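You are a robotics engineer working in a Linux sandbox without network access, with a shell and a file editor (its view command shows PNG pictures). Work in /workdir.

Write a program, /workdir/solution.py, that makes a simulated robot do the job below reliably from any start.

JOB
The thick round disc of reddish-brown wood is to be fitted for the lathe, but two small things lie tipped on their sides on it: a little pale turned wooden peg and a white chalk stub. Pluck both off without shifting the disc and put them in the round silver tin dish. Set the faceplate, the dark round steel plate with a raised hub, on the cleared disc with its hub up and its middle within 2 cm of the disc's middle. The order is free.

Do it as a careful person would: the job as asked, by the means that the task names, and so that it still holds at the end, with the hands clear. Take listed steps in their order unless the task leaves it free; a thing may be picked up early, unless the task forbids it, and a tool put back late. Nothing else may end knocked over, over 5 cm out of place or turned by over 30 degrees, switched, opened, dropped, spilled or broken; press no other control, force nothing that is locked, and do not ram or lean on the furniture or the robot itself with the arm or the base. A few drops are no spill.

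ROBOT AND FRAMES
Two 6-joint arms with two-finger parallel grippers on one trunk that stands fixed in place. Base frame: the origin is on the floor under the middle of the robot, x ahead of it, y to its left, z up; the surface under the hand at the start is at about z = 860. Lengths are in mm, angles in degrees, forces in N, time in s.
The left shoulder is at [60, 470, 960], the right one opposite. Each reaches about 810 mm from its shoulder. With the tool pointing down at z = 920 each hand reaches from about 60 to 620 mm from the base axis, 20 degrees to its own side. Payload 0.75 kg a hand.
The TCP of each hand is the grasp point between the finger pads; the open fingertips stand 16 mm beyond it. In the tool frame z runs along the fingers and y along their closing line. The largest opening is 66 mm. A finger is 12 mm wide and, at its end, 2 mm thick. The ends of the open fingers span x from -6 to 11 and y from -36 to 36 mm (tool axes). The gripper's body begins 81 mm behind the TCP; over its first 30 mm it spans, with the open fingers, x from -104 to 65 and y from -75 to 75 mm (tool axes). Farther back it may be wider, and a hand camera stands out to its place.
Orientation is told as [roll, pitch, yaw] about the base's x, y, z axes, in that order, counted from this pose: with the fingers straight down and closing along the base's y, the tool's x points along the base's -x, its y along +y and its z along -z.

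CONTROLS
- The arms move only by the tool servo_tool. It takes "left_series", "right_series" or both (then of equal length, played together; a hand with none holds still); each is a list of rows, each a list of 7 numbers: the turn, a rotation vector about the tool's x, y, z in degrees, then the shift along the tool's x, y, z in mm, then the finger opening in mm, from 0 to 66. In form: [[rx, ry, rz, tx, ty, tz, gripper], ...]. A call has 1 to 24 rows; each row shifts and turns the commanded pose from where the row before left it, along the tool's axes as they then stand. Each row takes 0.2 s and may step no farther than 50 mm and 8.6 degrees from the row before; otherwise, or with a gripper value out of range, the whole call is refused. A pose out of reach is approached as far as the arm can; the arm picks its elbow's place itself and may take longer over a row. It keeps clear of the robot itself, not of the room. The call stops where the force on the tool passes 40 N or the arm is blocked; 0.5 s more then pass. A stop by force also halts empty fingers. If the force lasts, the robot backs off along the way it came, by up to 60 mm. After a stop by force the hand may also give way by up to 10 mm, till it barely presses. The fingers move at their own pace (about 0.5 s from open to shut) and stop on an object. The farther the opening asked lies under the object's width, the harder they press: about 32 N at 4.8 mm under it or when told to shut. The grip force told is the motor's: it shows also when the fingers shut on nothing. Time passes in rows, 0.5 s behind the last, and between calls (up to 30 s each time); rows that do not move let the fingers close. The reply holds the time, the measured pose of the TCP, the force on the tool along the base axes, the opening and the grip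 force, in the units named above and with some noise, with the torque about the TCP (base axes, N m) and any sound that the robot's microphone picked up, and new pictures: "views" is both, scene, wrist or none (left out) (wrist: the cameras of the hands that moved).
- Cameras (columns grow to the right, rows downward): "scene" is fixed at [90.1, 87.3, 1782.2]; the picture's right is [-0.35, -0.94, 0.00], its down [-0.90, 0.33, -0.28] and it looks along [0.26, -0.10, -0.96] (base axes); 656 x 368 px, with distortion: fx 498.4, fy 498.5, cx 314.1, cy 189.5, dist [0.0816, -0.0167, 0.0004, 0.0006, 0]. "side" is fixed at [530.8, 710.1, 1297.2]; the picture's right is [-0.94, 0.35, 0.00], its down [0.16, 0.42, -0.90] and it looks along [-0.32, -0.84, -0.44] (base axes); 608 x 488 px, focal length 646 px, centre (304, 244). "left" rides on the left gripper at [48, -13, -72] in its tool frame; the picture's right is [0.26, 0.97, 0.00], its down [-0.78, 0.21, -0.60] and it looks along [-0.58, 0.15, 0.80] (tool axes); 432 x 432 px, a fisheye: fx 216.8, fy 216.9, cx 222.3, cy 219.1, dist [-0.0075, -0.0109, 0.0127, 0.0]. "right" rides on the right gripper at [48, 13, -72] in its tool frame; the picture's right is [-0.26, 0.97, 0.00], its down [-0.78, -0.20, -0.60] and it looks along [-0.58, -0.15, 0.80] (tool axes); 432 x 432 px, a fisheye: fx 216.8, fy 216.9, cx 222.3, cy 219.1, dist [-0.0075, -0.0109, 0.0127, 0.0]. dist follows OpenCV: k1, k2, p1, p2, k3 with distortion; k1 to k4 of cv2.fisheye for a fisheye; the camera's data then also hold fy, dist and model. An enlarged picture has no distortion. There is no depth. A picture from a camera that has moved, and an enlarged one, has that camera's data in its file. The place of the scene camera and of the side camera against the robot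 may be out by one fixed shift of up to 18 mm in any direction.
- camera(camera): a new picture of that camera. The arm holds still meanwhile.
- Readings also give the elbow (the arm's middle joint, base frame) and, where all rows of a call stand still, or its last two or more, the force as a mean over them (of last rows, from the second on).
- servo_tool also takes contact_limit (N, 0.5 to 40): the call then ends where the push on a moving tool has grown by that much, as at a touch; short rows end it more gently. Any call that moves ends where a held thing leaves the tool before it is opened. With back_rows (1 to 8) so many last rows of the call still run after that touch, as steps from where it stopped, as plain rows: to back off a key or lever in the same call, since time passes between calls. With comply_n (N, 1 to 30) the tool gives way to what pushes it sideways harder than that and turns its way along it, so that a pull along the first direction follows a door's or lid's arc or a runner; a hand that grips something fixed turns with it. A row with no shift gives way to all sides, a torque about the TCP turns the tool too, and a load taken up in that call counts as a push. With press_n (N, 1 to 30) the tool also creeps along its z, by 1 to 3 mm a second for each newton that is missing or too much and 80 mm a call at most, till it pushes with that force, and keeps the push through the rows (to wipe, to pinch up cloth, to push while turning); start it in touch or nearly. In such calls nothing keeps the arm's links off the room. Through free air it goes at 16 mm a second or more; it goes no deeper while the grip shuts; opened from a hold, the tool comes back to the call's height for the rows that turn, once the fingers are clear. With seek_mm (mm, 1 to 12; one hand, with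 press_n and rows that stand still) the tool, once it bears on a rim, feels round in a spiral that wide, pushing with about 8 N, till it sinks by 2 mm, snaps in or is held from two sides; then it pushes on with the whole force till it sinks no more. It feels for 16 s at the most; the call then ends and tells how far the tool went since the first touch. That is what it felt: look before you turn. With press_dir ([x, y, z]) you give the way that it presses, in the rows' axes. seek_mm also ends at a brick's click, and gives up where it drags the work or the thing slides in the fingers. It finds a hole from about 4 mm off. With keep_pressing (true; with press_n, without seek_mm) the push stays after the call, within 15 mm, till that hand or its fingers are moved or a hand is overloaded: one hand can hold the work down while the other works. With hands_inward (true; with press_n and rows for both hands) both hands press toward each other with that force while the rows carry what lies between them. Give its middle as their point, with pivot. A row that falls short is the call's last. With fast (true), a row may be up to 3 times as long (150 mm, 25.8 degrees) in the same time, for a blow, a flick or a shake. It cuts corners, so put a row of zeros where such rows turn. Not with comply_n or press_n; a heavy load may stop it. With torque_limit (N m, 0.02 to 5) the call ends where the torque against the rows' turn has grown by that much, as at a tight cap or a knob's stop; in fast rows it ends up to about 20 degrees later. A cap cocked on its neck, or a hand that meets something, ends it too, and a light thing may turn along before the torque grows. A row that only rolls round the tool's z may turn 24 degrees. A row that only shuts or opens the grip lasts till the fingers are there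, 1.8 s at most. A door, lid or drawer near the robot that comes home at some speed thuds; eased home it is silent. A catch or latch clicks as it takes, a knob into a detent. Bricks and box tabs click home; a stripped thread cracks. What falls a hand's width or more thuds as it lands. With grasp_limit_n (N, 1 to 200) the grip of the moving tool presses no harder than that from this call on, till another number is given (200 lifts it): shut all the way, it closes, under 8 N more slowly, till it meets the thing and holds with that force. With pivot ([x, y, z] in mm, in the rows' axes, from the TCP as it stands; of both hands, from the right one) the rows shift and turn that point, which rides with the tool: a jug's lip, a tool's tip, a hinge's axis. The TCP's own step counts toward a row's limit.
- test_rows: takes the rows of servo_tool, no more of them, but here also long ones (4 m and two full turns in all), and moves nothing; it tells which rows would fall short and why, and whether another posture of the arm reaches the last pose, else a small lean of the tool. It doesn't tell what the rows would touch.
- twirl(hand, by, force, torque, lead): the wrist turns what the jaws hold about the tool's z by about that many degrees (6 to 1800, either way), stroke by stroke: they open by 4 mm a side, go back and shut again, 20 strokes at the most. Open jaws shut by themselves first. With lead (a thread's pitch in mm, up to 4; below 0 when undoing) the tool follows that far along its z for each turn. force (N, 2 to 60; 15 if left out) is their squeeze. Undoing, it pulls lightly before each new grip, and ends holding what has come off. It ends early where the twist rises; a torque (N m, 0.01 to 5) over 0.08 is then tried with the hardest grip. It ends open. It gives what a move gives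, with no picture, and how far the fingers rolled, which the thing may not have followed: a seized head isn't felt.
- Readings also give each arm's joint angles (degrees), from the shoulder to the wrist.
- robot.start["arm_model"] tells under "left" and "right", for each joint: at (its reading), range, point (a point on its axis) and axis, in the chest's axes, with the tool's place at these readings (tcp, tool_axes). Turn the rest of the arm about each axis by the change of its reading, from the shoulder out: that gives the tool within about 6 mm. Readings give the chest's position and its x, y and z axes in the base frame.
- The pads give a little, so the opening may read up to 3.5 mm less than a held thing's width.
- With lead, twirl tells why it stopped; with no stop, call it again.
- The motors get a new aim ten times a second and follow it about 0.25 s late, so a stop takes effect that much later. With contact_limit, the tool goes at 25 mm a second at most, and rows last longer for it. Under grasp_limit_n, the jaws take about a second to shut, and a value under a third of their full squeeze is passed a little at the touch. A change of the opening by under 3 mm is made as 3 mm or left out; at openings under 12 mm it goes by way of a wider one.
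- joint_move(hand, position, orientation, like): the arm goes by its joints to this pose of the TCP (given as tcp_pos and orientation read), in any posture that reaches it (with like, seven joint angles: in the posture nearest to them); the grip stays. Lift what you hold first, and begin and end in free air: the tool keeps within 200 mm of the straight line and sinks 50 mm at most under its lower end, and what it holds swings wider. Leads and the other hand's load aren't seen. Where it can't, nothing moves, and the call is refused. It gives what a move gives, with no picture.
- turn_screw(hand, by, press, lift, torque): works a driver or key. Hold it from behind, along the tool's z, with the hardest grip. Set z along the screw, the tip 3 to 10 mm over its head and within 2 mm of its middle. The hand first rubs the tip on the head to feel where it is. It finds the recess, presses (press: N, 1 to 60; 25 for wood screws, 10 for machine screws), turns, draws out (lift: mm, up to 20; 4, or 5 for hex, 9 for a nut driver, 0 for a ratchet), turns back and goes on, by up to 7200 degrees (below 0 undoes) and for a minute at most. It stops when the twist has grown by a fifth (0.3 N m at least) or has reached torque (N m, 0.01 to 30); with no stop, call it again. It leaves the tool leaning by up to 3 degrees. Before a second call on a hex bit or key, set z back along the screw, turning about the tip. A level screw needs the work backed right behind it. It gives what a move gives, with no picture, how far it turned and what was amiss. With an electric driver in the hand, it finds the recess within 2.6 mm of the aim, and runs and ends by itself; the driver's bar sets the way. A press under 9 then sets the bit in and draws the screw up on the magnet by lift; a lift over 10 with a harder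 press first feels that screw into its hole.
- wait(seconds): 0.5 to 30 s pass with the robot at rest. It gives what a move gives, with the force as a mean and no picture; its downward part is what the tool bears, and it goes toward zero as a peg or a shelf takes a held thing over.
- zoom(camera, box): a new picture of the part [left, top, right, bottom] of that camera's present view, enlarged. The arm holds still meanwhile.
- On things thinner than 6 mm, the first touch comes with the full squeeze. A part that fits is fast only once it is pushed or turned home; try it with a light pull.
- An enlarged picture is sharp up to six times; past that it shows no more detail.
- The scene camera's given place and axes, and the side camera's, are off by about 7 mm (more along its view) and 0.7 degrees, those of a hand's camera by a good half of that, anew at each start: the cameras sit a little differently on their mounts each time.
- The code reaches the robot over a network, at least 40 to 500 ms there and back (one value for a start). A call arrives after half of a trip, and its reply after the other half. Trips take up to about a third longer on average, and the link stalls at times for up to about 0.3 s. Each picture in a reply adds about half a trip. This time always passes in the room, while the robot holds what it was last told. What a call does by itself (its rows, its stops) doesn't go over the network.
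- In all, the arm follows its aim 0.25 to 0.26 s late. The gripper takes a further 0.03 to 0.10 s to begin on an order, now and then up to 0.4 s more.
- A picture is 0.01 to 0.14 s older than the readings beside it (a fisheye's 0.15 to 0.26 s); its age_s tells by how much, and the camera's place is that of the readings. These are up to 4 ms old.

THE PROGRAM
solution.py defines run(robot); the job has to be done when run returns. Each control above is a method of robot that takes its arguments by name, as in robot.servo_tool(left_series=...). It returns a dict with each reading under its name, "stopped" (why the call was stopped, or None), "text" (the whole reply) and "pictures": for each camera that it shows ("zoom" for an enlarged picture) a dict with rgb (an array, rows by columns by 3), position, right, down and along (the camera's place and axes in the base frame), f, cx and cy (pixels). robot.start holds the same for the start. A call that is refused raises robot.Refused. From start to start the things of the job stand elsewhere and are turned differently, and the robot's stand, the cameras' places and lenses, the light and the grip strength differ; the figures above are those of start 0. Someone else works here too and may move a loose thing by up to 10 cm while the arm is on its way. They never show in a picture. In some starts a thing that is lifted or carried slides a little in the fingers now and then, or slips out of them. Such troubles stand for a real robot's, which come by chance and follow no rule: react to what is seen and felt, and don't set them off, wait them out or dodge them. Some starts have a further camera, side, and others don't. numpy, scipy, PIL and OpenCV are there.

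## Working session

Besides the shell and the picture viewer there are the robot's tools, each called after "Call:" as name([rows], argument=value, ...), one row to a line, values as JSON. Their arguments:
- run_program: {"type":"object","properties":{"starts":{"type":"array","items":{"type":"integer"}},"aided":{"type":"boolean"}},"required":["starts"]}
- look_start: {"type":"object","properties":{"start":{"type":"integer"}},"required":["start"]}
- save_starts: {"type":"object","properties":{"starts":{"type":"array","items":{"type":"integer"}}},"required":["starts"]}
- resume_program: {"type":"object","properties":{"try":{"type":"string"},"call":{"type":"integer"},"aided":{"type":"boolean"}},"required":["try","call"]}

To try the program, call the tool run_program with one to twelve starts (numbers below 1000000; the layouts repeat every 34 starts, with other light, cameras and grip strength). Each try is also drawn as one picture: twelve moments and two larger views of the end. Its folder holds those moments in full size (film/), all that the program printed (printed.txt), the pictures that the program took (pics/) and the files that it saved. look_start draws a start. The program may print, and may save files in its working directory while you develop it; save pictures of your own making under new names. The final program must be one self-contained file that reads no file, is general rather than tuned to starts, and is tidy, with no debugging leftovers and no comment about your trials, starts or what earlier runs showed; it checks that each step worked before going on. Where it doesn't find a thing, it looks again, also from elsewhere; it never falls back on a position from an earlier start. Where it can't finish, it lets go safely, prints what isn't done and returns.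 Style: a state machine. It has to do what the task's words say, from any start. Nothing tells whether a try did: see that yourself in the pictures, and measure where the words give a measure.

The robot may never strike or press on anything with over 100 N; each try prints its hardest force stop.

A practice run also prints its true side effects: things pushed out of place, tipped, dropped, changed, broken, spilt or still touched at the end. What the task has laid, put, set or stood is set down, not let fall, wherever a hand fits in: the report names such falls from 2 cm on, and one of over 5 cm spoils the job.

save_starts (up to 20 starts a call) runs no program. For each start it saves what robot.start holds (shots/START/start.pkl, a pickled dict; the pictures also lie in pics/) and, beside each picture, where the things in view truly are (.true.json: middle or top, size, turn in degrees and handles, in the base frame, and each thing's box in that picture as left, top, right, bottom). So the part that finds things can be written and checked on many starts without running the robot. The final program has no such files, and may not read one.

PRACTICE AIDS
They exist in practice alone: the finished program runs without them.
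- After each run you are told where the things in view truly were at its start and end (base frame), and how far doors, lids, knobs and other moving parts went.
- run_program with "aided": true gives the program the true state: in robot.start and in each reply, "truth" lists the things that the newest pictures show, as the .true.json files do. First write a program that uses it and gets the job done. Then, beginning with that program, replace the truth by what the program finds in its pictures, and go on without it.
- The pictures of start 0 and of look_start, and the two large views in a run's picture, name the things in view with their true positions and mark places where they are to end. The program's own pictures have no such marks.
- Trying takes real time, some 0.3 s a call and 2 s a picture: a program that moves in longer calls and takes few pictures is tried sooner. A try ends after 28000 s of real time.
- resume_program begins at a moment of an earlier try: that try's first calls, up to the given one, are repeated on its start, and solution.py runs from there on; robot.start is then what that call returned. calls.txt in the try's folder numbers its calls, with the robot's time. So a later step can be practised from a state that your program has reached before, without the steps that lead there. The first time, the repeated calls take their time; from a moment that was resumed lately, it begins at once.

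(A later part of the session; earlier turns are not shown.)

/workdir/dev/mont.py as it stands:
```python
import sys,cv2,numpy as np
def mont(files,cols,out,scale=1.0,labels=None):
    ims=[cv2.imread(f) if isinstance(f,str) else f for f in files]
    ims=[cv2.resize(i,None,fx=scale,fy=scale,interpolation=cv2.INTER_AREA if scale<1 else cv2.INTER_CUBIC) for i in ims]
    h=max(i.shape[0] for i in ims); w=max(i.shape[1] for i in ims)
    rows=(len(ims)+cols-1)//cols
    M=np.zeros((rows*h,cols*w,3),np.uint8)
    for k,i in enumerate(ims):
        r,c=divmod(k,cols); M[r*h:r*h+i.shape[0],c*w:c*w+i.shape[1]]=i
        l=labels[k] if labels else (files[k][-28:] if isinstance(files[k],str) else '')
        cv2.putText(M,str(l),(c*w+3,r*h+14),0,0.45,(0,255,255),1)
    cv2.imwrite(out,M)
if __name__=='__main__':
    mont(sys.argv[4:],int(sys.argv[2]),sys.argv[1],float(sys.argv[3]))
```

```bash
cd /workdir && cat src/a_base.py src/b_view.py
```

```text
"""Clear the bowl blank (peg and chalk into the tin dish) and set the faceplate on it.

The scene camera tells roughly where things are. The hand cameras then measure each
thing against the fingers, since the arms' own readings are several degrees off.
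Lengths are in mm and angles in degrees unless a name says otherwise.
"""
import re
from collections import namedtuple
from itertools import product

import cv2
import numpy as np
from scipy.ndimage import map_coordinates
from scipy.optimize import least_squares
from scipy.spatial.transform import Rotation

UP = np.array([0.0, 0.0, 1.0])
TOOL_DOWN = np.diag([-1.0, 1.0, -1.0])
BENCH_Z = 860.0


# ---------------------------------------------------------------- geometry

def turn(vector):
    """Rotation matrix of a rotation vector."""
    return Rotation.from_rotvec(vector, degrees=True).as_matrix()


def turn_vector(matrix):
    return Rotation.from_matrix(matrix).as_rotvec(degrees=True)


def unit(vector):
    return vector / np.linalg.norm(vector, axis=-1, keepdims=True)


def heading(azimuth):
    """Level unit vector(s) at an azimuth."""
    a = np.radians(azimuth)
    return np.stack([np.cos(a), np.sin(a), np.zeros_like(a)], -1)


def azimuth_of(vector):
    return float(np.degrees(np.arctan2(vector[1], vector[0])))


def wrap(angle, period=360.0):
    return (angle + period / 2) % period - period / 2


def gap(a, b):
    """Level distance between two points."""
    return float(np.hypot(a[0] - b[0], a[1] - b[1]))


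def softened(residuals):
    """Residuals whose squares grow only logarithmically, so that outliers weigh little."""
    return np.sign(residuals) * np.sqrt(np.log1p(residuals ** 2))


def tool_frame(azimuth, lean, side_lean=0.0):
    """Fingers down and leaning toward an azimuth, closing across it, the camera on the near side."""
    return turn(azimuth * UP) @ turn([side_lean, 0, 0]) @ turn([0, -lean, 0]) @ TOOL_DOWN


def facing(frame):
    """The azimuth of a tool frame."""
    return azimuth_of(np.cross(frame[:, 1], UP))


class Pose:
    """A place, and a frame whose columns are the axes."""

    def __init__(self, place, frame=np.eye(3)):
        self.place, self.frame = np.array(place, float), frame

    @property
    def azimuth(self):
        return azimuth_of(self.frame[:, 0])

    def carry(self, points):
        """Points given in this pose's own frame, as they lie outside it."""
        return self.place + points @ self.frame.T

    def shifted(self, shift):
        return Pose(self.place + shift, self.frame)

    def then(self, other):
        return Pose(self.carry(other.place), self.frame @ other.frame)

    def inverse(self):
        return Pose(-self.place @ self.frame, self.frame.T)


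# ---------------------------------------------------------------- pictures

class View:
    """A picture with its camera's lens and place."""

    def __init__(self, picture):
        self.rgb = np.asarray(picture["rgb"], np.float32)
        self.smooth = cv2.GaussianBlur(self.rgb, (0, 0), 0.6)
        self.position = np.array(picture["position"], float)
        axes = np.array([picture["right"], picture["down"], picture["along"]], float).T
        self.axes = Rotation.from_matrix(axes).as_matrix()
        self.focal = np.array([picture["f"], picture.get("fy", picture["f"])], float)
        self.centre = np.array([picture["cx"], picture["cy"]], float)
        self.model = picture.get("model")
        self.dist = np.array(picture.get("dist", [0.0] * 5), float)
        self.usable = np.zeros(self.rgb.shape[:2], np.uint8)
        self.usable[2:-2, 2:-2] = 1
        if self.model == "fisheye":
            rows, columns = np.indices(self.usable.shape)
            reach = np.hypot(columns - self.centre[0], rows - self.centre[1])
            self.usable[reach > 1.07 * self.focal[0]] = 0

    def project(self, points):
        local = (points - self.position) @ self.axes
        k = self.dist
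        if self.model == "fisheye":
            r = np.hypot(local[..., 0], local[..., 1]) + 1e-9
            t = np.minimum(np.arctan2(r, local[..., 2]), 1.5)
            bent = t * (1 + k[0] * t ** 2 + k[1] * t ** 4 + k[2] * t ** 6 + k[3] * t ** 8)
            flat = local[..., :2] * (bent / r)[..., None]
        else:
            flat = np.clip(local[..., :2] / np.maximum(local[..., 2:], 1e-3), -1.4, 1.4)
            x, y = flat[..., 0], flat[..., 1]
            r2 = x * x + y * y
            gain = 1 + k[0] * r2 + k[1] * r2 ** 2 + k[4] * r2 ** 3
            flat = np.stack([x * gain + 2 * k[2] * x * y + k[3] * (r2 + 2 * x * x),
                             y * gain + 2 * k[3] * x * y + k[2] * (r2 + 2 * y * y)], -1)
        return flat * self.focal + self.centre

    def cast(self, points, z):
        """Where the lines of sight through some points meet a level plane."""
        sight = points - self.position
        return self.position + sight * (z - self.position[2]) / sight[..., 2:]

    def colours(self, pixels):
        """Colours at pixel places of any shape, and whether each may be used."""
        at = [pixels[..., 1], pixels[..., 0]]
        values = np.stack([map_coordinates(self.smooth[..., c], at, order=1) for c in range(3)], -1)
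        return values, map_coordinates(self.usable, at, order=0) > 0

    def from_above(self, middle, half, step):
        """The level plane through a point as seen from above: its points, colours and usable part."""
        xs, ys = (np.arange(-h, h + step / 2, step) for h in np.broadcast_to(half, 2))
        points = middle + np.stack(np.meshgrid(xs, ys, [0.0], indexing="ij"), -1)[:, :, 0]
        pixels = self.project(points).astype(np.float32)
        image = cv2.remap(self.rgb, pixels, None, cv2.INTER_LINEAR)
        return points, image, cv2.remap(self.usable, pixels, None, cv2.INTER_NEAREST) > 0

    def swing(self, rotation, pivot):
        """Turns the camera about a point."""
        self.position = pivot + rotation @ (self.position - pivot)
        self.axes = rotation @ self.axes

    def hide(self, points, margin=3):
        """Marks the outline of a convex body as not to be used."""
        hull = cv2.convexHull(np.round(self.project(points)).astype(np.int32))
        cv2.fillConvexPoly(self.usable, hull, 0)
        cv2.polylines(self.usable, [hull], True, 0, 2 * margin)


def redness(rgb):
    return np.log((rgb[..., 0] + 8) / (rgb[..., 1] + 8))


def yellowness(rgb):
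    return np.log((rgb[..., 1] + 8) / (rgb[..., 2] + 8))


def lightness(rgb):
    return np.log(rgb.mean(-1) + 20)


def tones(rgb):
    """Three channels in which edges are measured, little swayed by exposure."""
    return np.stack([lightness(rgb), 1.3 * redness(rgb), 0.7 * yellowness(rgb)], -1)


def normals_of(view, points, tangents):
    """Pixels of points on an outline, and the outline's normals there."""
    pixels = view.project(points)
    along = unit(view.project(points + 0.1 * tangents) - pixels + 1e-9)
    return pixels, np.stack([along[..., 1], -along[..., 0]], -1)


# ---------------------------------------------------------------- the fingers in the picture

TIP_Z, TIP_BACK, TIP_FRONT = 16.3, -1.5, 8.9
PAD_MIDDLE = (TIP_BACK + TIP_FRONT) / 2


def finger_corners(opening, side, length):
    """A finger's tip corners and its edges' points some way up, in the tool frame."""
    back = np.array([TIP_BACK, side * opening / 2, TIP_Z])
    front = np.array([TIP_FRONT, side * opening / 2, TIP_Z])
    back_up = back + length * np.array([-0.344, side * 0.09, -1.0])
    front_up = front + length * np.array([0.225, side * 0.36, -1.0])
    return back_up, back, front, front_up


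def finger_body(opening, side, length):
    """Corners of a wedge that holds a finger's end, in the tool frame."""
    back_up, back, front, front_up = finger_corners(opening, side, length)
    swapped = [[back_up[0], front_up[1], back_up[2]], [front_up[0], back_up[1], front_up[2]]]
    return np.vstack([back_up, back, front, front_up, swapped])


def measure_mount(view, tool, opening):
    """How far the camera sits from its given place, told by the edges of the open fingers."""
    points, tangents = [], []
    for side in (-1, 1):
        back_up, back, front, _ = finger_corners(opening, side, 50)
        front_up = finger_corners(opening, side, 35)[3]
        for start, end, shares in ((back_up, back, np.linspace(0.06, 0.94, 20)),
                                   (back, front, np.linspace(0.25, 0.75, 5)),
                                   (front, front_up, np.linspace(0.06, 0.94, 18))):
            points.append(start + shares[:, None] * (end - start))
            tangents.append(np.tile(side * unit(end - start), (len(shares), 1)))
    points = tool.carry(np.vstack(points))
    normals = normals_of(view, points, np.vstack(tangents) @ tool.frame.T)[1]
    red, blue = view.rgb[..., 0], view.rgb[..., 2]
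    not_finger = cv2.GaussianBlur(red + 10 + np.maximum(red - blue, 0), (0, 0), 0.7)

    def sample(pixels):
        return map_coordinates(not_finger, [pixels[..., 1], pixels[..., 0]], order=1) + 1e-3

    def pixels_at(shift):
        return view.project(points - (shift @ tool.frame.T)[..., None, :])

    grid = np.stack(np.meshgrid(*[np.arange(-9.0, 9.1)] * 3), -1).reshape(-1, 3)
    pixels = pixels_at(grid)
    contrast = np.log(sample(pixels + 2 * normals) / sample(pixels - 2 * normals))
    shift = grid[np.clip(contrast, -0.3, 0.5).mean(1).argmax()]
    for width in (4, 3):
        steps = np.arange(-width, width + 0.1, 0.25)
        pixels = pixels_at(shift)
        profile = sample(pixels[:, None] + steps[:, None] * normals[:, None])
        edges = pixels + steps[(profile[:, 6:] - profile[:, :-6]).argmax(1) + 3, None] * normals

        def misses(s):
            return ((pixels_at(s) - edges) * normals).sum(1)

        shift = least_squares(lambda s: np.r_[softened(misses(s) / 0.6), s / 4], shift).x
    return shift
```

```bash
cd /workdir && cat src/c_things.py src/d_find.py
```

```text
# ---------------------------------------------------------------- the things

class Round:
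    """A round thing: rings (radius, height over its foot). The first ring holds its origin."""

    azimuths = [0.0]
    slack = 0.6

    def __init__(self, name, rings, solid, is_own_colour, edge_weights, inner_weight):
        self.name, self.solid, self.is_own_colour = name, solid, is_own_colour
        self.edge_weights, self.inner_weight = np.array(edge_weights), inner_weight
        self.radius, self.height = rings[0]
        self.rings = rings
        around = heading(np.arange(0, 360, 5.0))
        self.points = np.vstack([r * around + (h - self.height) * UP for r, h in rings])
        self.tangents = np.tile(np.cross(UP, around), (len(rings), 1))
        self.main = np.arange(len(self.points)) < len(around)

    def turn_spreads(self, tilt):
        return tilt, tilt, 0.01

    def outline(self, eye):
        """Points and tangents of the edges seen from an eye in its frame; which are the main ones."""
        sight = self.points + np.arange(2.0, 60.0, 1.5)[:, None, None] * unit(eye - self.points)
        seen = ~self.solid(np.hypot(sight[..., 0], sight[..., 1]), sight[..., 2] + self.height).any(0)
        return self.points[seen], self.tangents[seen], self.main[seen]


class Stub:
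    """A small turned thing that lies along its x: convex pieces, each a list of (x, radius)."""

    azimuths = np.arange(0.0, 360.0, 10.0)
    inner_weight = 0.0

    def __init__(self, name, pieces, slack, is_own_colour, edge_weights):
        self.name, self.slack, self.is_own_colour = name, slack, is_own_colour
        self.edge_weights = np.array(edge_weights)
        self.radius = max(abs(x) for piece in pieces for x, _ in piece)
        self.height = float(np.mean([max(r for _, r in piece) for piece in pieces[:2]]))
        around = np.roll(heading(np.arange(0, 360, 10.0)), 1, axis=1)
        self.pieces = [np.vstack([r * around + [x, 0, 0] for x, r in piece]) for piece in pieces]
        self.points = np.vstack(self.pieces)

    def turn_spreads(self, tilt):
        return 0.01, tilt, 30.0

    def outline(self, eye):
        """Points and tangents of its silhouette from an eye in its frame; all are main ones."""
        across = np.linalg.svd(eye[None])[2][1:]

        def flat(points):
            return ((points @ across.T) / (1 - points @ eye / (eye @ eye))[:, None]).astype(np.float32)

        hulls = [piece[cv2.convexHull(flat(piece), returnPoints=False)[:, 0]] for piece in self.pieces]
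        points, tangents = [], []
        for hull in hulls:
            loop = np.vstack([hull, hull[:1]])
            run = np.r_[0, np.cumsum(np.linalg.norm(np.diff(flat(loop), axis=0), axis=1))]
            at = np.arange(0.5, run[-1] - 0.5, 2.0)
            before, here, after = (np.stack([np.interp(at + d, run, c) for c in loop.T], -1)
                                   for d in (-0.5, 0.0, 0.5))
            others = [flat(other) for other in hulls if other is not hull]
            free = [all(cv2.pointPolygonTest(other, tuple(p.tolist()), True) < -0.2 for other in others)
                    for p in flat(here)]
            points.append(here[free])
            tangents.append(unit(after - before)[free])
        points = np.vstack(points)
        return points, np.vstack(tangents), np.ones(len(points), bool)


def is_wood(rgb):
    return (redness(rgb) < 0.75) & (yellowness(rgb) > 0.18)


def is_pale_wood(rgb):
    return (redness(rgb) < 0.42) & (yellowness(rgb) > 0.15) & (yellowness(rgb) > redness(rgb))


def is_metal(rgb):
    return redness(rgb) < 0.25


def is_white(rgb):
    glaring = rgb[..., 1] > 245
    return (redness(rgb) < 0.22) & (yellowness(rgb) < np.where(glaring, 0.1, 0.2)) & (rgb.mean(-1) > 60)


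DISH_FLOOR = 3.0
DISC = Round("disc", [(75.0, 50.0), (74.0, 0.0)],
             lambda r, h: (r < 77) & (h < 49.9), is_wood, (1.0, 1.0, 1.0), 0.5)
DISH = Round("dish", [(44.5, 36.0), (33.0, DISH_FLOOR)],
             lambda r, h: (h > 30) & (h < 35.9) & (r > 41.5), is_metal, (0.3, 1.5, 1.0), 0.3)
PLATE = Round("faceplate", [(40.0, 7.5), (19.0, 28.0), (12.5, 28.0)],
              lambda r, h: (r < 22) & (h < 27.9), is_metal, (1.0, 1.0, 1.0), 1.0)
PEG = Stub("peg", [[(40.5, 6.5), (38.5, 9.5), (34, 11.8), (27, 12.5), (18, 11.8), (6, 9.9)],
                   [(6, 9.9), (-10, 11.3), (-22, 12.5), (-30.5, 11.8)],
                   [(-30.5, 5.8), (-40.5, 5.8)]], 0.9, is_pale_wood, (0.5, 1.5, 1.0))
CHALK = Stub("chalk", [[(14.0, 11.0), (-14.0, 9.0)]], 1.4, is_white, (0.5, 1.2, 1.2))


class Sighting(Pose):
    """A thing's pose in a picture; the share of its edges in view that agree, and of its whole outline."""

    def __init__(self, place, frame, support, seen):
        super().__init__(place, frame)
        self.support, self.seen = support, seen


# ---------------------------------------------------------------- finding things in a picture

def edge_maps(image, usable, directions):
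    """For each direction, how clearly an edge lies across it."""
    channels = cv2.GaussianBlur(tones(image), (0, 0), 0.8)
    dx = cv2.Sobel(channels, cv2.CV_32F, 0, 1) / 8
    dy = cv2.Sobel(channels, cv2.CV_32F, 1, 0) / 8
    xx, xy, yy = (dx * dx).sum(-1), (dx * dy).sum(-1), (dy * dy).sum(-1)
    maps = []
    for c, s, _ in heading(np.arange(directions) * 180 / directions).tolist():
        across = np.sqrt(np.abs(c * c * xx + 2 * c * s * xy + s * s * yy))
        along = np.sqrt(np.abs(s * s * xx - 2 * c * s * xy + c * c * yy))
        edge = cv2.GaussianBlur(np.clip((across - 1.5 * along) / 0.07, 0, 1), (0, 0), 0.7)
        maps.append(np.where(usable, edge, np.float32(0.3)))
    return maps


def candidates(view, thing, middle, half, scales, count):
    """The likeliest poses of a thing in a level window, from its outline and its colour."""
    step, directions = 2.0, 24
    border = int(1.2 * thing.radius / step) + 8
    points, image, usable = view.from_above(middle, np.add(half, border * step), step)
    usable = cv2.erode(usable.astype(np.uint8), np.ones((5, 5), np.uint8)) > 0
    edges = edge_maps(image, usable, directions)
    own = np.where(usable, thing.is_own_colour(image), 0.6).astype(np.float32)
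    rows, columns = (n - 2 * border for n in own.shape)
    inner = np.s_[border:border + rows, border:border + columns]
    trials = [(turn(azimuth * UP), scale) for azimuth in thing.azimuths for scale in scales]
    scores = np.zeros((len(trials), rows, columns), np.float32)
    for score, (frame, scale) in zip(scores, trials):
        outline, tangents, main = thing.outline((view.position - middle) @ frame)
        here, ahead = (view.cast(middle + p[main] @ frame.T, middle[2]) - middle
                       for p in (outline, outline + 0.1 * tangents))
        normals = np.arctan2((ahead - here)[:, 0], (here - ahead)[:, 1]) * directions / np.pi
        cells = np.clip(np.round(here[:, :2] * scale / step), -border, border).astype(np.int32) + border
        for normal, (i, j) in zip(np.round(normals).astype(int) % directions, cells):
            score += edges[normal][i:i + rows, j:j + columns]
        body = np.zeros((2 * border + 1,) * 2, np.float32)
        cv2.fillConvexPoly(body, cv2.convexHull(cells[:, ::-1].copy()), 1.0)
        body = cv2.erode(body, np.ones((3, 3), np.uint8))
        score *= cv2.filter2D(own, -1, body / body.sum())[inner] / len(cells)
    found = []
    for _ in range(count):
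        k, i, j = np.unravel_index(scores.argmax(), scores.shape)
        if scores[k, i, j] < 0.15:
            break
        frame, scale = trials[k]
        found.append(Pose(view.position + (points[inner][i, j] - view.position) / scale, frame))
        scores[:, max(i - 8, 0):i + 9, max(j - 8, 0):j + 9] = 0
    return found


def fit(view, thing, rough, height, height_spread, tilt_spread):
    """Draws a thing's outline onto the picture's edges, from a rough pose on."""
    state = np.r_[rough.place, 0.0, 0.0, 0.0]
    spread = np.r_[100, 100, height_spread, thing.turn_spreads(tilt_spread)]
    expected = np.r_[rough.place[:2], height, 0.0, 0.0, 0.0]

    def frame_at(x):
        return rough.frame @ turn(x[3:])

    for width, all_edges in ((5.0, False), (3.0, False), (3.0, True), (2.0, True), (1.5, True)):
        frame = frame_at(state)
        outline, tangents, main = thing.outline((view.position - state[:3]) @ frame)
        pixels, normals = normals_of(view, state[:3] + outline @ frame.T, tangents @ frame.T)
        pixels_per_mm = view.focal[0] / np.linalg.norm(state[:3] - view.position)
        reach = max(width * pixels_per_mm, 2.0) + 1.0
        steps = np.arange(-reach, reach + 0.1, 0.25)
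        rgb, usable = view.colours(pixels[:, None] + steps[:, None] * normals[:, None])
        profile = tones(rgb)
        change = profile[:, 8:] - profile[:, :-8]
        strength = np.linalg.norm(change * thing.edge_weights, axis=-1)
        best = (strength * (1 - 0.3 * (steps[4:-4] / reach) ** 2)).argmax(1)
        edges = pixels + steps[best + 4, None] * normals
        in_view = usable.all(1)
        sharp = (np.linalg.norm(change, axis=-1).max(1) > 0.08) & (best > 0) & (best < len(steps) - 9)
        used = in_view & sharp & (main | all_edges)
        if used.sum() < 15:
            return None

        def misses(x):
            return ((view.project(x[:3] + outline @ frame_at(x).T) - edges) * normals).sum(1)

        def cost(x):
            return np.r_[0.7 * softened(misses(x)[used] / (0.3 * reach)), (x - expected) / spread]

        state = least_squares(cost, state, max_nfev=25).x
    agrees = used & (np.abs(misses(state)) < max(0.8, thing.slack * pixels_per_mm))
    inside, usable = view.colours(view.project(state[:3] + 0.7 * outline[main] @ frame_at(state).T))
    purity = (thing.is_own_colour(inside) | ~usable).mean()
    weights = np.where(main, 1.0, thing.inner_weight) * in_view
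    support = weights @ agrees / weights.sum() * min(1.0, 0.4 + purity)
    return Sighting(state[:3], frame_at(state), support, agrees[main].mean())


def best_of(sightings, least_support, least_seen=0.35):
    """The sighting that is best borne out, if any is good enough."""
    good = [s for s in sightings if s and s.support >= least_support and s.seen >= least_seen]
    return max(good, key=lambda s: s.support + 0.2 * s.seen, default=None)


def both_ways(poses):
    return poses + [pose.then(Pose(np.zeros(3), turn(180 * UP))) for pose in poses]
```

```bash
cd /workdir && cat src/e_arm.py src/f_hand.py
```

```text
# ---------------------------------------------------------------- arms

JOINTS = [0, 1, 3, 4, 5, 6]
WIDE_OPEN = 66.0


class Trouble(Exception):
    """A step did not work."""


class Stopped(Trouble):
    """A move ended early."""


class Kinematics:
    """One arm's geometry, from the model that the robot tells."""

    def __init__(self, start, hand):
        model = start["arm_model"][hand]
        chest = np.array(start["chest position"])
        self.zero = np.array(model["at"])[JOINTS]
        self.points = np.array(model["point"])[JOINTS] + chest
        self.axes = unit(np.array(model["axis"])[JOINTS])
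        self.limits = np.array(model["range"])[JOINTS]
        self.tool_place = np.array(model["tcp"]) + chest
        self.tool_axes = Rotation.from_matrix(np.array(model["tool_axes"]).T).as_matrix()
        self.shoulder, elbow, wrist = self.points[[1, 2, 4]]
        self.arm_length = np.linalg.norm(elbow - self.shoulder) + np.linalg.norm(wrist - elbow)
        self.hand_length = np.linalg.norm(self.tool_place - wrist)

    def spare_reach(self, pose):
        """How much farther the arm could stretch at this pose."""
        wrist = pose.place - self.hand_length * pose.frame[:, 2]
        return self.arm_length - np.linalg.norm(wrist - self.shoulder)

    def forward(self, angles):
        """The tool's pose, and how it changes with each joint."""
        turns = turn(self.axes * (angles - self.zero)[:, None])
        rotation, shift = np.eye(3), np.zeros(3)
        axes, points = [], []
        for axis, point, joint_turn in zip(self.axes, self.points, turns):
            axes.append(rotation @ axis)
            points.append(rotation @ point + shift)
            shift = shift + rotation @ (point - joint_turn @ point)
            rotation = rotation @ joint_turn
        place = rotation @ self.tool_place + shift
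        rates = np.hstack([np.radians(np.cross(axes, place - points)), 3 * np.array(axes)]).T
        return Pose(place, rotation @ self.tool_axes), rates

    def inverse(self, pose, near):
        """Joint angles for a pose, or None where it lies out of reach."""
        angles = np.array(near, float)
        for _ in range(40):
            now, rates = self.forward(angles)
            miss = np.r_[pose.place - now.place, 3 * turn_vector(pose.frame @ now.frame.T)]
            if np.linalg.norm(miss) < 0.02:
                inside = (angles > self.limits[:, 0]) & (angles < self.limits[:, 1])
                return angles if inside.all() else None
            change = np.linalg.solve(rates.T @ rates + 0.01 * np.eye(6), rates.T @ miss)
            angles += change * min(1.0, 15 / np.abs(change).max())
        return None


def poses_between(start, end, step, degrees):
    """Evenly spaced poses after one pose, up to another."""
    shift, rotation = end.place - start.place, turn_vector(end.frame @ start.frame.T)
    count = int(np.ceil(max(np.linalg.norm(shift) / step, np.linalg.norm(rotation) / degrees, 1)))
    return [Pose(start.place + share * shift, turn(share * rotation) @ start.frame)
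            for share in np.arange(1, count + 1) / count]


class Arm:
    """Moves one arm along straight lines, leading each joint by what its friction holds it back."""

    SAG = np.array([0.0, 1.1, 0.25, 0.0, 0.1, 0.0])
    FRICTION = np.array([0.15, 1.1, 0.45, 0.18, 0.25, 0.12])

    def __init__(self, robot, name):
        self.robot, self.name = robot, name
        self.reading = robot.start
        self.kinematics = Kinematics(robot.start, name)
        self.aim = self.pose
        self.sag = self.SAG.copy()
        self.way = np.zeros(6)
        self.lag = np.zeros(6)
        self.opening = WIDE_OPEN

    def read(self, what):
        return np.array(self.reading[f"{self.name}_{what}"], float)

    @property
    def pose(self):
        axes = Rotation.from_euler("xyz", self.read("orientation"), degrees=True).as_matrix()
        return Pose(self.read("tcp_pos"), axes @ TOOL_DOWN)

    @property
    def angles(self):
        return self.read("joint angles")[JOINTS]

    @property
    def width(self):
        return float(self.read("gripper_width"))

    def swing_to(self, place):
        """Goes by the joints to a place, fingers down. The commanded pose is then known exactly."""
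        self.reading = self.robot.joint_move(hand=self.name, position=list(place), orientation=[0, 0, 0])
        self.aim, self.sag, self.way = Pose(np.array(place), TOOL_DOWN), self.SAG.copy(), np.zeros(6)
        if self.reading["stopped"]:
            self.aim = self.pose
            raise Stopped(self.reading["stopped"])

    def send(self, aims, views="none", **options):
        """Plays commanded poses as rows, and keeps track of the commanded pose."""
        poses = [self.aim]
        for aim in aims:
            poses += poses_between(poses[-1], aim, 48, 8.4)
        for first in range(0, len(poses) - 1, 24):
            batch = poses[first:first + 25]
            rows = [[*turn_vector(a.frame.T @ b.frame), *(b.place - a.place) @ a.frame, self.opening]
                    for a, b in zip(batch, batch[1:])]
            series = {f"{self.name}_series": np.array(rows).tolist()}
            self.reading = self.robot.servo_tool(views=views, **series, **options)
            self.aim = batch[-1]
            if self.reading["stopped"]:
                row = re.search(r"row (\d+)", self.reading["stopped"])
                last = min(int(row[1]), len(rows)) if row else len(rows)
                line = unit(batch[last].place - batch[last - 1].place + 1e-9)
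                beyond = (batch[last].place - self.pose.place) @ line
                self.aim = Pose(batch[last].place - beyond * line, batch[last].frame)
                raise Stopped(self.reading["stopped"])

    def move(self, poses, step):
        """Goes through poses, given as the readings are to tell them."""
        path, last = [self.angles], self.pose
        for pose in poses:
            for between in poses_between(last, pose, step, max(step / 4, 2.0)):
                path.append(self.kinematics.inverse(between, path[-1]))
                if path[-1] is None:
                    raise Stopped("out of reach")
            last = pose
        aims = []
        for before, after in zip(path, path[1:]):
            self.way = np.where(np.abs(after - before) > 0.05, np.sign(after - before), self.way)
            lead = self.FRICTION * self.way - self.sag
            aims += [self.kinematics.forward(a + lead)[0] for a in ([after] if aims else [before, after])]
        self.send(aims)
        self.lag = self.angles - path[-1]

    def learn_sag(self):
        """After a move that ended in free air: aims the joints better from now on."""
        self.sag = self.SAG + np.clip(self.sag - self.SAG + 0.7 * self.lag, -2.0, 2.0)

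    def set_fingers(self, opening, **options):
        self.opening = float(np.clip(opening, 0.0, WIDE_OPEN))
        self.send([self.aim] * 2, **options)


# ---------------------------------------------------------------- hands

TRAVEL_Z = BENCH_Z + 130


class Hand(Arm):
    """An arm with its camera. Its poses are levelled: the tilt that pictures reveal is taken out."""

    def __init__(self, robot, name):
        super().__init__(robot, name)
        side = 1.0 if name == "left" else -1.0
        self.mount = np.array([48.0, -13.0 * side, -72.0])
        self.mount_shifts = []
        self.rest = Pose(self.kinematics.shoulder + [220.0, 30.0 * side, 120.0], TOOL_DOWN)
        self.rest_angles = self.kinematics.inverse(self.rest, self.angles)
        self.resting = False
        self.level = np.eye(3)
        self.level_at = {}
        self.bench = BENCH_Z
        self.load = None
        self.load_pose = None
        if name in robot.start["pictures"]:
            self.present_view()

    @property
    def stance(self):
        return Pose(self.pose.place, self.level @ self.pose.frame)

    def reaches(self, pose, lift):
        """Whether it gets to a pose and to a place above it, with the wrist in a sound posture."""
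        twist = wrap(facing(pose.frame) - azimuth_of(pose.place - self.kinematics.shoulder))
        ends = [pose, pose.shifted(lift * UP)]
        if abs(twist) > 100 or min(self.kinematics.spare_reach(end) for end in ends) < 18:
            return False
        postures = (self.kinematics.inverse(end, self.rest_angles) for end in ends)
        return all(a is not None and a[4] > 18 and abs(a[3]) < 75 for a in postures)

    def go(self, *poses, step=30.0, free=True):
        """Moves through poses; free says that nothing is expected to be touched at the end."""
        self.resting = False
        self.move([Pose(pose.place, self.level.T @ pose.frame) for pose in poses], step)
        if free and self.way[1] > 0:
            self.learn_sag()

    def rise_to(self, z):
        """Goes straight up, and draws in toward the shoulder where the arm is too short for that."""
        if self.pose.place[2] < z - 3:
            pose = self.stance.shifted((z - self.pose.place[2]) * UP)
            inward = -heading(azimuth_of(pose.place - self.kinematics.shoulder))
            self.go(pose.shifted(max(0.0, 12 - self.kinematics.spare_reach(pose)) * inward), step=12.0)

    def travel(self, pose):
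        """Goes over to a pose well above everything, and comes down on it."""
        self.rise_to(TRAVEL_Z)
        self.go(pose.shifted(max(TRAVEL_Z - pose.place[2], 12.0) * UP), pose)

    def park(self):
        if not self.resting:
            self.rise_to(TRAVEL_Z)
            self.go(self.rest, step=40.0)
            self.swing_to(self.rest.place)
            self.resting = True

    def present_view(self):
        """The newest picture, placed by the fingers in it, levelled, and with the fingers masked."""
        view, tool = View(self.reading["pictures"][self.name]), self.pose
        view.position = tool.carry(self.mount)
        if self.width > 45 and len(self.mount_shifts) < 7:
            self.mount_shifts.append(measure_mount(view, tool, self.width))
        view.position = tool.carry(self.mount + np.median(self.mount_shifts or [np.zeros(3)], axis=0))
        for side in (-1, 1):
            view.hide(tool.carry(finger_body(self.width, side, 75)))
        view.swing(self.level, tool.place)
        return view

    def look(self):
        self.send([self.aim], views="wrist")
        return self.present_view()

    def level_by(self, view, thing, sighting):
        """Turns the view so that a round thing in it stands level, and tells where that then is."""
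        rotation = turn(np.degrees(np.cross(sighting.frame[:, 2], UP)))
        pivot = self.pose.place
        view.swing(rotation, pivot)
        self.level = self.level_at[thing] = rotation @ self.level
        return Pose(pivot + rotation @ (sighting.place - pivot))

    def measure_load(self, view):
        """Sees how the held thing sits in the fingers, as it may have slid, and masks it."""
        thing, expected = self.load, self.stance.then(self.load_pose)
        rough = [expected] if thing is PLATE else both_ways([expected])
        rough += [pose.shifted(-6 * UP) for pose in rough]
        fitted = [fit(view, thing, pose, expected.place[2], 4, 5) for pose in rough]
        sighting = best_of(fitted, 0.75, 0.3) if thing is not CHALK else None
        if sighting:
            measured = self.stance.inverse().then(sighting)
            if abs(measured.place[1]) < 5:
                self.load_pose = measured
        view.hide(self.stance.then(self.load_pose).carry(1.05 * thing.points))
        return sighting
```

```bash
cd /workdir && cat src/g_plan.py src/h_job.py; cat dev/x_wrap.py dev/lg.py
```

```text
# ---------------------------------------------------------------- choosing poses

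# Per thing: the point gripped, its height over what lies under the fingertips, the widths that a
# good grip reads, the squeeze, the lean that suits the hand best, and how far it opens to let go.
Grip = namedtuple("Grip", "point room widths squeeze lean release")
GRIPS = {CHALK: Grip(np.zeros(3), 10.0, (12.0, 40.0), 20.0, 15.0, 9.0),
         PEG: Grip(np.array([4.0, 0.0, 0.0]), 12.5, (15.0, 28.0), 25.0, 27.0, 10.0),
         PLATE: Grip(8.0 * UP, 7.5, (30.0, 45.0), 200.0, 24.0, 25.0)}
# One way of taking a thing: the tool's frame, how far along the thing, and the opening on the way in.
Grasp = namedtuple("Grasp", "frame along opening")
TIP_CLEARANCE = 3.5
PEG_SLOPE = 27.0
OPEN_BENCH_X = 490.0


def backed(pose, distance):
    return pose.shifted(-distance * pose.frame[:, 2])


def outward(hand, place):
    return azimuth_of(place - hand.kinematics.shoulder)


def viewing_pose(hand, place):
    """A pose from which the hand's camera has a place well in view, or None."""
    for lean in (15, 20, 10, 25, 30, 0, 35, 40, 45):
        pose = backed(Pose(place, tool_frame(outward(hand, place), lean)), 135.0)
        if hand.reaches(pose, 25.0):
            return pose
    return None


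def grasp_pose(thing, lying, grasp):
    """The tool pose that has the pads at the thing's grip point and the tips just clear."""
    grip, frame = GRIPS[thing], grasp.frame
    tips = np.array([finger_corners(grasp.opening, side, 0)[1:3] for side in (-1, 1)]) @ frame.T
    above = TIP_CLEARANCE - grip.room - tips[..., 2].min()
    depth = -(above + PAD_MIDDLE * frame[2, 0]) / frame[2, 2]
    point = lying.carry(grip.point) + grasp.along * heading(facing(frame))
    return Pose(point - frame @ [PAD_MIDDLE, 0.0, depth], frame)


def grasp_options(hand, thing, lying):
    """Ways of taking a thing, each with a cost."""
    if thing is PLATE:
        azimuths = [(abs(a) / 6, outward(hand, lying.place) / 3 + a) for a in range(-90, 91, 15)]
        side_leans, alongs, openings = [0], [0], [(0, WIDE_OPEN)]
    else:
        azimuths = [(0, a) for a in (lying.azimuth, lying.azimuth + 180)
                    if abs(wrap(a - outward(hand, lying.place))) < 100]
        side_leans, openings = range(-21, 22, 7), [(0, 50.0), (12, 36.0)]
        alongs = [0, 20, -20] if thing is PEG else [0]
    for (cost, azimuth), lean, side_lean in product(azimuths, range(0, 46, 3), side_leans):
        frame = tool_frame(azimuth, lean, side_lean)
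        cost += abs(lean - GRIPS[thing].lean) + 2 * abs(side_lean)
        for along, (narrowness, opening) in product(alongs, openings):
            yield cost + abs(along) + narrowness, Grasp(frame, along, opening)


def crowding(pose, opening, posts, bench):
    """A cost for how near the hand comes to other things on its way in to a pose.

    Posts are upright cylinders (x, y, radius, top, and the radius of their hollow). The lathe and
    the tools stand at the back of the bench, so the hand is not to overhang its fingers there.
    """
    fingers = [finger_body(opening + 4, side, length) for side in (-1, 1) for length in range(10, 100, 12)]
    body = list(product((-104, -60, -20, 25, 65), (-75, -37, 0, 37, 75), [-81]))
    points = np.vstack([backed(pose, d).carry(np.vstack([*fingers, body])) for d in (0, 25, 50, 75)])
    clearance = 2.5 * (points[:, 2].min() - bench)
    for x, y, radius, top, hollow in posts:
        distance = np.hypot(points[:, 0] - x, points[:, 1] - y)
        aside = np.maximum(distance - radius, hollow - distance)
        clearance = min(clearance, np.maximum(aside, 2.5 * (points[:, 2] - top)).min())
    overhang = points[:, 0].max() - max(OPEN_BENCH_X, pose.place[0] + 30)
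    return 10 * max(0.0, 6 - clearance) + max(0.0, overhang)


def plate_options(hand, load_pose, disc):
    """Tool poses that have the held faceplate level on the middle of the disc, each with a cost."""
    level = load_pose.frame.T
    for off_radial in range(-60, 61, 15):
        frame = turn((outward(hand, disc.place) + off_radial - facing(level)) * UP) @ level
        yield abs(off_radial), Pose(disc.place + PLATE.height * UP - frame @ load_pose.place, frame)


def dish_options(hand, thing, load_pose, dish, free_side):
    """Tool poses that have a held stub just over the dish's floor, each with a cost.

    The chalk goes to one side. The peg is longer than the floor is wide: it goes beside the
    chalk on a slope, one end on the floor and the other at the rim.
    """
    axis = load_pose.frame[:, 0] * -np.sign(load_pose.frame[0, 0])
    grip_lean = np.degrees(np.arctan2(axis[2], -axis[0]))
    best_lean, toward_rim, over_floor = (grip_lean - PEG_SLOPE, 4.0, 6.0) if thing is PEG else (0, 0, 2.5)
    floor = dish.place - (DISH.height - DISH_FLOOR) * UP
    present = facing(hand.stance.frame)
    for azimuth, extra in product(np.arange(-180.0, 180.0, 10.0), (0, 6, 12, 18)):
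        across = heading(azimuth + 90)
        aside = 1.0 if free_side is None else across @ free_side
        frame = tool_frame(azimuth, best_lean + extra)
        lowest = (thing.points @ (frame @ load_pose.frame)[2]).min()
        middle = floor + (over_floor - lowest) * UP + 10.5 * np.sign(aside) * across
        cost = abs(wrap(azimuth - present)) / 20 + 100 * (1 - abs(aside)) + 2 * extra
        yield cost, Pose(middle - toward_rim * heading(azimuth) - frame @ load_pose.place, frame)


# ---------------------------------------------------------------- the job

class Moved(Trouble):
    """A thing is no longer where it was just seen."""


class Lost(Trouble):
    """A thing is not in the picture."""

    def __init__(self, thing):
        super().__init__(f"the {thing.name} is not where it was expected")
        self.thing = thing


GOALS = {CHALK: DISH, PEG: DISH, PLATE: DISC}
MOST_TROUBLES = 14


class Job:
    """The state machine. Each state is a method that returns the next state."""

    def __init__(self, robot):
        self.robot = robot
        self.hands = [Hand(robot, "right"), Hand(robot, "left")]
        self.hand = self.hands[0]
        self.known = {}
        self.lies_on = {CHALK: DISC, PEG: DISC, PLATE: None, DISC: None, DISH: None}
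        self.thing = None
        self.put_pose = None
        self.troubles = 0

    def run(self):
        state = self.survey
        while state:
            try:
                state = state()
            except (Trouble, self.robot.Refused) as trouble:
                print(f"{state.__name__}: {trouble}")
                self.troubles += 1
                state = self.recover if self.troubles < MOST_TROUBLES else self.give_up

    # ------------------------------------------------------------ seeing

    def origin_height(self, thing):
        """How high over the bench a thing's origin is, on what it lies on."""
        return thing.height + {None: 0.0, DISC: DISC.height, DISH: 3.0}[self.lies_on[thing]]

    def spot_from_afar(self, camera, view, thing):
        """Looks for a round thing in a fixed camera's picture, and makes sure by enlarging it."""
        z = BENCH_Z + self.origin_height(thing)
        rough = candidates(view, thing, np.array([400.0, 30.0, z]), (260, 500), [1.0], 5)
        fitted = [s for s in (fit(view, thing, pose, z, 5, 0.3) for pose in rough) if s]
        for sighting in sorted(fitted, key=lambda s: -s.support)[:3]:
            pixels = view.project(sighting.carry(thing.points) + 0.5 * thing.points)
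            box = np.clip([pixels.min(0), pixels.max(0)], 0, view.rgb.shape[1::-1]).astype(int)
            close = View(self.robot.zoom(camera=camera, box=box.ravel().tolist())["pictures"]["zoom"])
            sure = best_of([fit(close, thing, sighting, z, 8, 1.0)], 0.6)
            if sure:
                return Pose(close.cast(sure.place, z))
        return None

    def sight_round(self, view, thing):
        """Finds a round thing near where it was, and levels hand and view by it."""
        hand, height = self.hand, self.origin_height(thing)
        middle = np.r_[self.known[thing].place[:2], hand.bench + height]
        rough = [Pose(middle)] + candidates(view, thing, middle, 120, np.arange(0.85, 1.16, 0.03), 3)
        sighting = best_of([fit(view, thing, pose, middle[2], 12, 3) for pose in rough], 0.62)
        if not sighting:
            raise Lost(thing)
        self.known[thing] = hand.level_by(view, sighting)
        hand.bench = self.known[thing].place[2] - height
        return sighting

    def sight_stub(self, view, thing):
        """Finds the peg or the chalk on what it lies on."""
        base, z = self.lies_on[thing], self.hand.bench + self.origin_height(thing)
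        middle = np.r_[self.known[base or thing].place[:2], z]
        rough = candidates(view, thing, middle, base.radius - 5 if base else 120, [1.0], 4)
        if thing in self.known:
            rough.append(Pose(np.r_[self.known[thing].place[:2], z], self.known[thing].frame))
        rough += [pose.then(Pose(np.zeros(3), turn(180 * UP))) for pose in rough]
        fitted = [s for s in (fit(view, thing, pose, z, 0.5, 0.5) for pose in rough) if s]
        sighting = best_of([s for s in fitted if not base or gap(s.place, middle) < base.radius], 0.6)
        if not sighting:
            raise Lost(thing)
        self.known[thing] = Pose(sighting.place, turn(sighting.azimuth * UP))
        return sighting

    def sight(self, thing):
        """Takes a picture with the hand at work and notes where the thing now is."""
        view = self.hand.look()
        if self.hand.load:
            self.check_load()
            view.hide(self.hand.stance.then(self.hand.load_pose).carry(self.hand.load.points))
        if isinstance(thing, Round):
            return self.sight_round(view, thing)
        if self.lies_on[thing]:
            self.sight_round(view, self.lies_on[thing])
        return self.sight_stub(view, thing)

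    # ------------------------------------------------------------ helpers

    def use(self, hand):
        for other in self.hands:
            if other is not hand:
                other.park()
        self.hand = hand

    def check_load(self):
        hand = self.hand
        least, most = GRIPS[hand.load].widths
        if not least < hand.width < most:
            raise Trouble(f"the {hand.load.name} is not well held; the fingers read {hand.width:.0f} mm")

    def put_options(self, hand, thing, load_pose):
        """Reachable tool poses for setting a held thing down at its goal, the best first."""
        goal = self.known[GOALS[thing]]
        if thing is PLATE:
            options = plate_options(hand, load_pose, goal)
        else:
            other = PEG if thing is CHALK else CHALK
            taken = self.known[other].place - goal.place if self.lies_on[other] is DISH else None
            free_side = None if taken is None else -heading(azimuth_of(taken))
            options = dish_options(hand, thing, load_pose, goal, free_side)
        return sorted((o for o in options if reaches(hand, o[1], 60.0)), key=lambda o: o[0])

    def plan_grasp(self, thing):
        """The hand and tool frame that take a thing best and can also set it down."""
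        lying = self.known[thing]
        options = [(cost, hand, frame) for hand in self.hands
                   for cost, frame in grasp_options(hand, thing, lying)]
        for _, hand, frame in sorted(options, key=lambda o: o[0]):
            pose = grasp_pose(thing, lying, frame)
            if reaches(hand, pose, 50.0) and self.put_options(hand, thing, pose.inverse().then(lying)):
                return hand, frame
        raise Trouble(f"neither hand can take the {thing.name} to its place")

    # ------------------------------------------------------------ states

    def survey(self):
        for hand in self.hands:
            hand.park()
        for camera in ("scene", "side"):
            missing = [thing for thing in (DISC, DISH, PLATE) if thing not in self.known]
            if missing and camera in self.robot.start["pictures"]:
                view = View(self.robot.camera(camera=camera)["pictures"][camera])
                for thing in missing:
                    pose = self.spot_from_afar(camera, view, thing)
                    if pose:
                        self.known[thing] = pose
        if any(thing not in self.known for thing in (DISC, DISH, PLATE)):
            raise Trouble("not all found")
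        return self.choose

    def choose(self):
        left = [thing for thing, goal in GOALS.items() if self.lies_on[thing] is not goal]
        if not left:
            return self.finish
        self.thing = left[0]
        return self.find

    def find(self):
        thing = self.thing
        place = self.known.get(thing, self.known.get(self.lies_on[thing])).place
        hand = self.plan_grasp(thing)[0] if thing in self.known else self.hands[0]
        pose = viewing_pose(hand, place)
        self.use(hand)
        hand.opening = WIDE_OPEN
        hand.travel(pose, TRAVEL_Z)
        self.sight(thing)
        return self.reach

    def reach(self):
        thing = self.thing
        hand, frame = self.plan_grasp(thing)
        if hand is not self.hand:
            return self.find
        offset = facing(frame) - self.known[thing].azimuth

        def goal():
            twist = 0.0 if thing is PLATE else wrap(self.known[thing].azimuth + offset - facing(frame), 180)
            return grasp_pose(thing, self.known[thing], turn(twist * UP) @ frame)

        hand.opening = GRIPS[thing].opening
        hand.travel(backed(goal(), 75.0), 0.0)
        for standoff in (75.0, 32.0):
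            pose = goal()
            if standoff < 75:
                hand.go(backed(pose, standoff), step=12.0)
            self.sight(thing)
            if np.linalg.norm(goal().place - pose.place) > 5 + standoff / 3:
                raise Moved(f"the {thing.name} has moved")
        hand.go(backed(goal(), 10.0), step=8.0)
        hand.go(goal(), step=4.0, touch=10.0)
        self.sight(thing)
        print("grasp err", goal().place - hand.pose.place)
        return self.grasp

    def grasp(self):
        hand, thing = self.hand, self.thing
        hand.set_fingers(0.0, grasp_limit_n=GRIPS[thing].squeeze)
        held = hand.stance.inverse().then(self.known[thing])
        hand.load, hand.load_pose = thing, held.shifted([0.0, -held.carry(GRIPS[thing].point)[1], 0.0])
        self.check_load()
        return self.carry

    def carry(self):
        hand, thing = self.hand, self.thing
        goal = GOALS[thing]
        options = self.put_options(hand, thing, hand.load_pose)
        if not options:
            raise Trouble(f"the {goal.name} is out of reach")
        self.put_pose = options[0][1].shifted(-self.known[goal].place)
        clear = hand.bench + DISC.height + (38.0 if thing is CHALK else 28.0)
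        hand.rise_to(hand.pose.place[2] + clear - hand.stance.then(hand.load_pose).carry(thing.points)[:, 2].min())
        self.check_load()
        pose = self.put_pose.shifted(self.known[goal].place)
        over = pose.shifted((clear - pose.then(hand.load_pose).carry(thing.points)[:, 2].min()) * UP)
        hand.go(over, step=20.0)
        self.sight(goal)
        if gap(self.put_pose.place + self.known[goal].place, pose.place) > 40:
            return self.carry
        return self.lower

    def lower(self):
        hand, thing = self.hand, self.thing
        goal = GOALS[thing]
        pose = self.put_pose.shifted(self.known[goal].place)
        hand.go(pose.shifted((14.0 if thing is PLATE else 42.0) * UP), step=10.0)
        self.sight(goal)
        if gap(self.put_pose.place + self.known[goal].place, pose.place) > 15:
            raise Moved(f"the {goal.name} has moved")
        pose = self.put_pose.shifted(self.known[goal].place)
        if thing is not PLATE:
            hand.go(pose.shifted(14.0 * UP), step=8.0)
        try:
            hand.go(pose.shifted((-4.0 if thing is PLATE else 0.0) * UP), step=4.0, touch=6.0)
        except Stopped:
            if hand.pose.place[2] > pose.place[2] + 10:
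                raise
        print("put err", pose.place - hand.pose.place)
        return self.release

    def release(self):
        hand, thing = self.hand, self.thing
        self.check_load()
        self.known[thing] = hand.stance.then(hand.load_pose)
        self.lies_on[thing] = GOALS[thing]
        hand.load = None
        hand.set_fingers(hand.width + {CHALK: 10.0, PEG: 16.0, PLATE: 25.0}[thing])
        hand.go(backed(hand.stance, 45.0), step=8.0)
        hand.opening = WIDE_OPEN
        hand.go(backed(hand.stance, 35.0))
        self.sight(GOALS[thing])
        return self.choose

    def recover(self):
        return self.give_up

    def give_up(self):
        print("Not done:", [thing.name for thing, goal in GOALS.items() if self.lies_on[thing] is not goal])
        self.hand.look()
        self.robot.camera(camera="scene")
        return None

    def finish(self):
        for hand in self.hands:
            hand.park()
        return None


def run(robot):
    Job(robot).run()


# ======== development logging only ========
import pickle, time, copy
np.set_printoptions(suppress=True,precision=1,linewidth=200)
_LOG=[]; _OUT=[]
_NAMES={'cherry bowl blank':'disc','tin dish':'dish','lathe faceplate':'faceplate','small turned peg':'peg','chalk stub':'chalk'}
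_T={}
_print=print
def print(*a):
    _print(*a); _OUT.append(' '.join(str(x) for x in a))
def _note(*a): _OUT.append('  '+' '.join(str(x) for x in a))
class _Robot:
    def __init__(s,r): s.r=r; s.start=r.start; s.Refused=r.Refused; s.n=0; s.see(r.start)
    def see(s,rep):
        for t in rep.get('truth') or []:
            n=_NAMES.get(t['name'])
            if n and 'centre' in t:
                c=np.array(t['centre'])
                if n in _T and np.linalg.norm(_T[n]-c)>2 and not (_JOB and _JOB[0].hand.load and _JOB[0].hand.load.name==n): _note('TRUE',n,_T[n],'->',c,t.get('yaw'))
                _T[n]=c
    def __getattr__(s,k):
        f=getattr(s.r,k)
        def g(**kw):
            rep=f(**kw); s.n+=1; s.see(rep)
            if rep.get('stopped'): _note('call',s.n,'STOP',rep['stopped'][:150])
            return rep
        return g
_JOB=[]
def _wrap(cls,name,after=None,before=None):
    f=getattr(cls,name)
    def g(self,*a,**k):
        if before: before(self,*a)
        r=f(self,*a,**k)
        if after: after(self,r,*a)
        return r
    g.__name__=name; setattr(cls,name,g)
def _look(h,v):
    j=_JOB[0]
    _LOG.append(dict(call=j.robot.n,hand=h.name,pic=h.reading['pictures'][h.name],position=v.position.copy(),axes=v.axes.copy(),usable=v.usable.copy(),stance=(h.stance.place,h.stance.frame),width=h.width,bench=h.bench,
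        load=h.load and h.load.name,load_pose=h.load and (h.load_pose.place,h.load_pose.frame),known={t.name:(p.place,p.frame) for t,p in j.known.items()},lies_on={t.name:b and b.name for t,b in j.lies_on.items()},truth=h.reading.get('truth'),state=j.state_name))
_wrap(Hand,'look',_look)
def _sr(j,s,v,t): _note(j.robot.n,'see',t.name,f'{s.support:.2f}/{s.seen:.2f}',j.known[t].place,'d',(j.known[t].place-_T[t.name])[:2] if t.name in _T else '',f'bench {j.hand.bench:.1f} w {j.hand.width:.1f}','lv',turn_vector(j.hand.level)[:2],f'az {j.known[t].azimuth:.0f}')
_wrap(Job,'sight_round',_sr); _wrap(Job,'sight_stub',_sr)
for _n in 'survey choose find search sweep reach grasp lift carry lower release confirm review recover give_up finish'.split():
    def _b(j,_n=_n): j.state_name=_n; _OUT.append(f"[{j.robot.n}] {_n} {j.thing and j.thing.name} {j.hand.name} t={j.hand.reading['clock']:.0f} w={j.hand.width:.1f}")
    if hasattr(Job,_n): _wrap(Job,_n,before=_b)
def run(robot):
    try:
        j=Job(_Robot(robot)); _JOB.append(j); j.run()
    finally:
        pickle.dump(_LOG,open('log.pkl','wb')); open('trace.txt','w').write('\n'.join(_OUT)+'\n')
from sol import *
import pickle,glob,time
from mont import mont
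from t_hand import draw,crop
np.set_printoptions(suppress=True,precision=1,linewidth=200)
TH={t.name:t for t in (DISC,DISH,PLATE,PEG,CHALK)}
NAMES={'cherry bowl blank':'disc','tin dish':'dish','lathe faceplate':'faceplate','small turned peg':'peg','chalk stub':'chalk'}
def logs(pat):
    for f in sorted(glob.glob(f'/workdir/runs/{pat}/log.pkl')):
        T={}
        for l in pickle.load(open(f,'rb')):
            for t in l['truth'] or []:
                if t['name'] in NAMES: T[NAMES[t['name']]]=np.array(t['centre'])
            l['T']=dict(T); l['run']=f.split('/')[-2]; yield l
def view(l,hide=True):
    v=View(l['pic']); v.position=l['position'].copy(); v.axes=l['axes'].copy(); v.usable=l['usable'].copy()
    if l['load'] and hide: v.hide(Pose(*l['stance']).then(Pose(*l['load_pose'])).carry(1.05*TH[l['load']].points))
    return v
```

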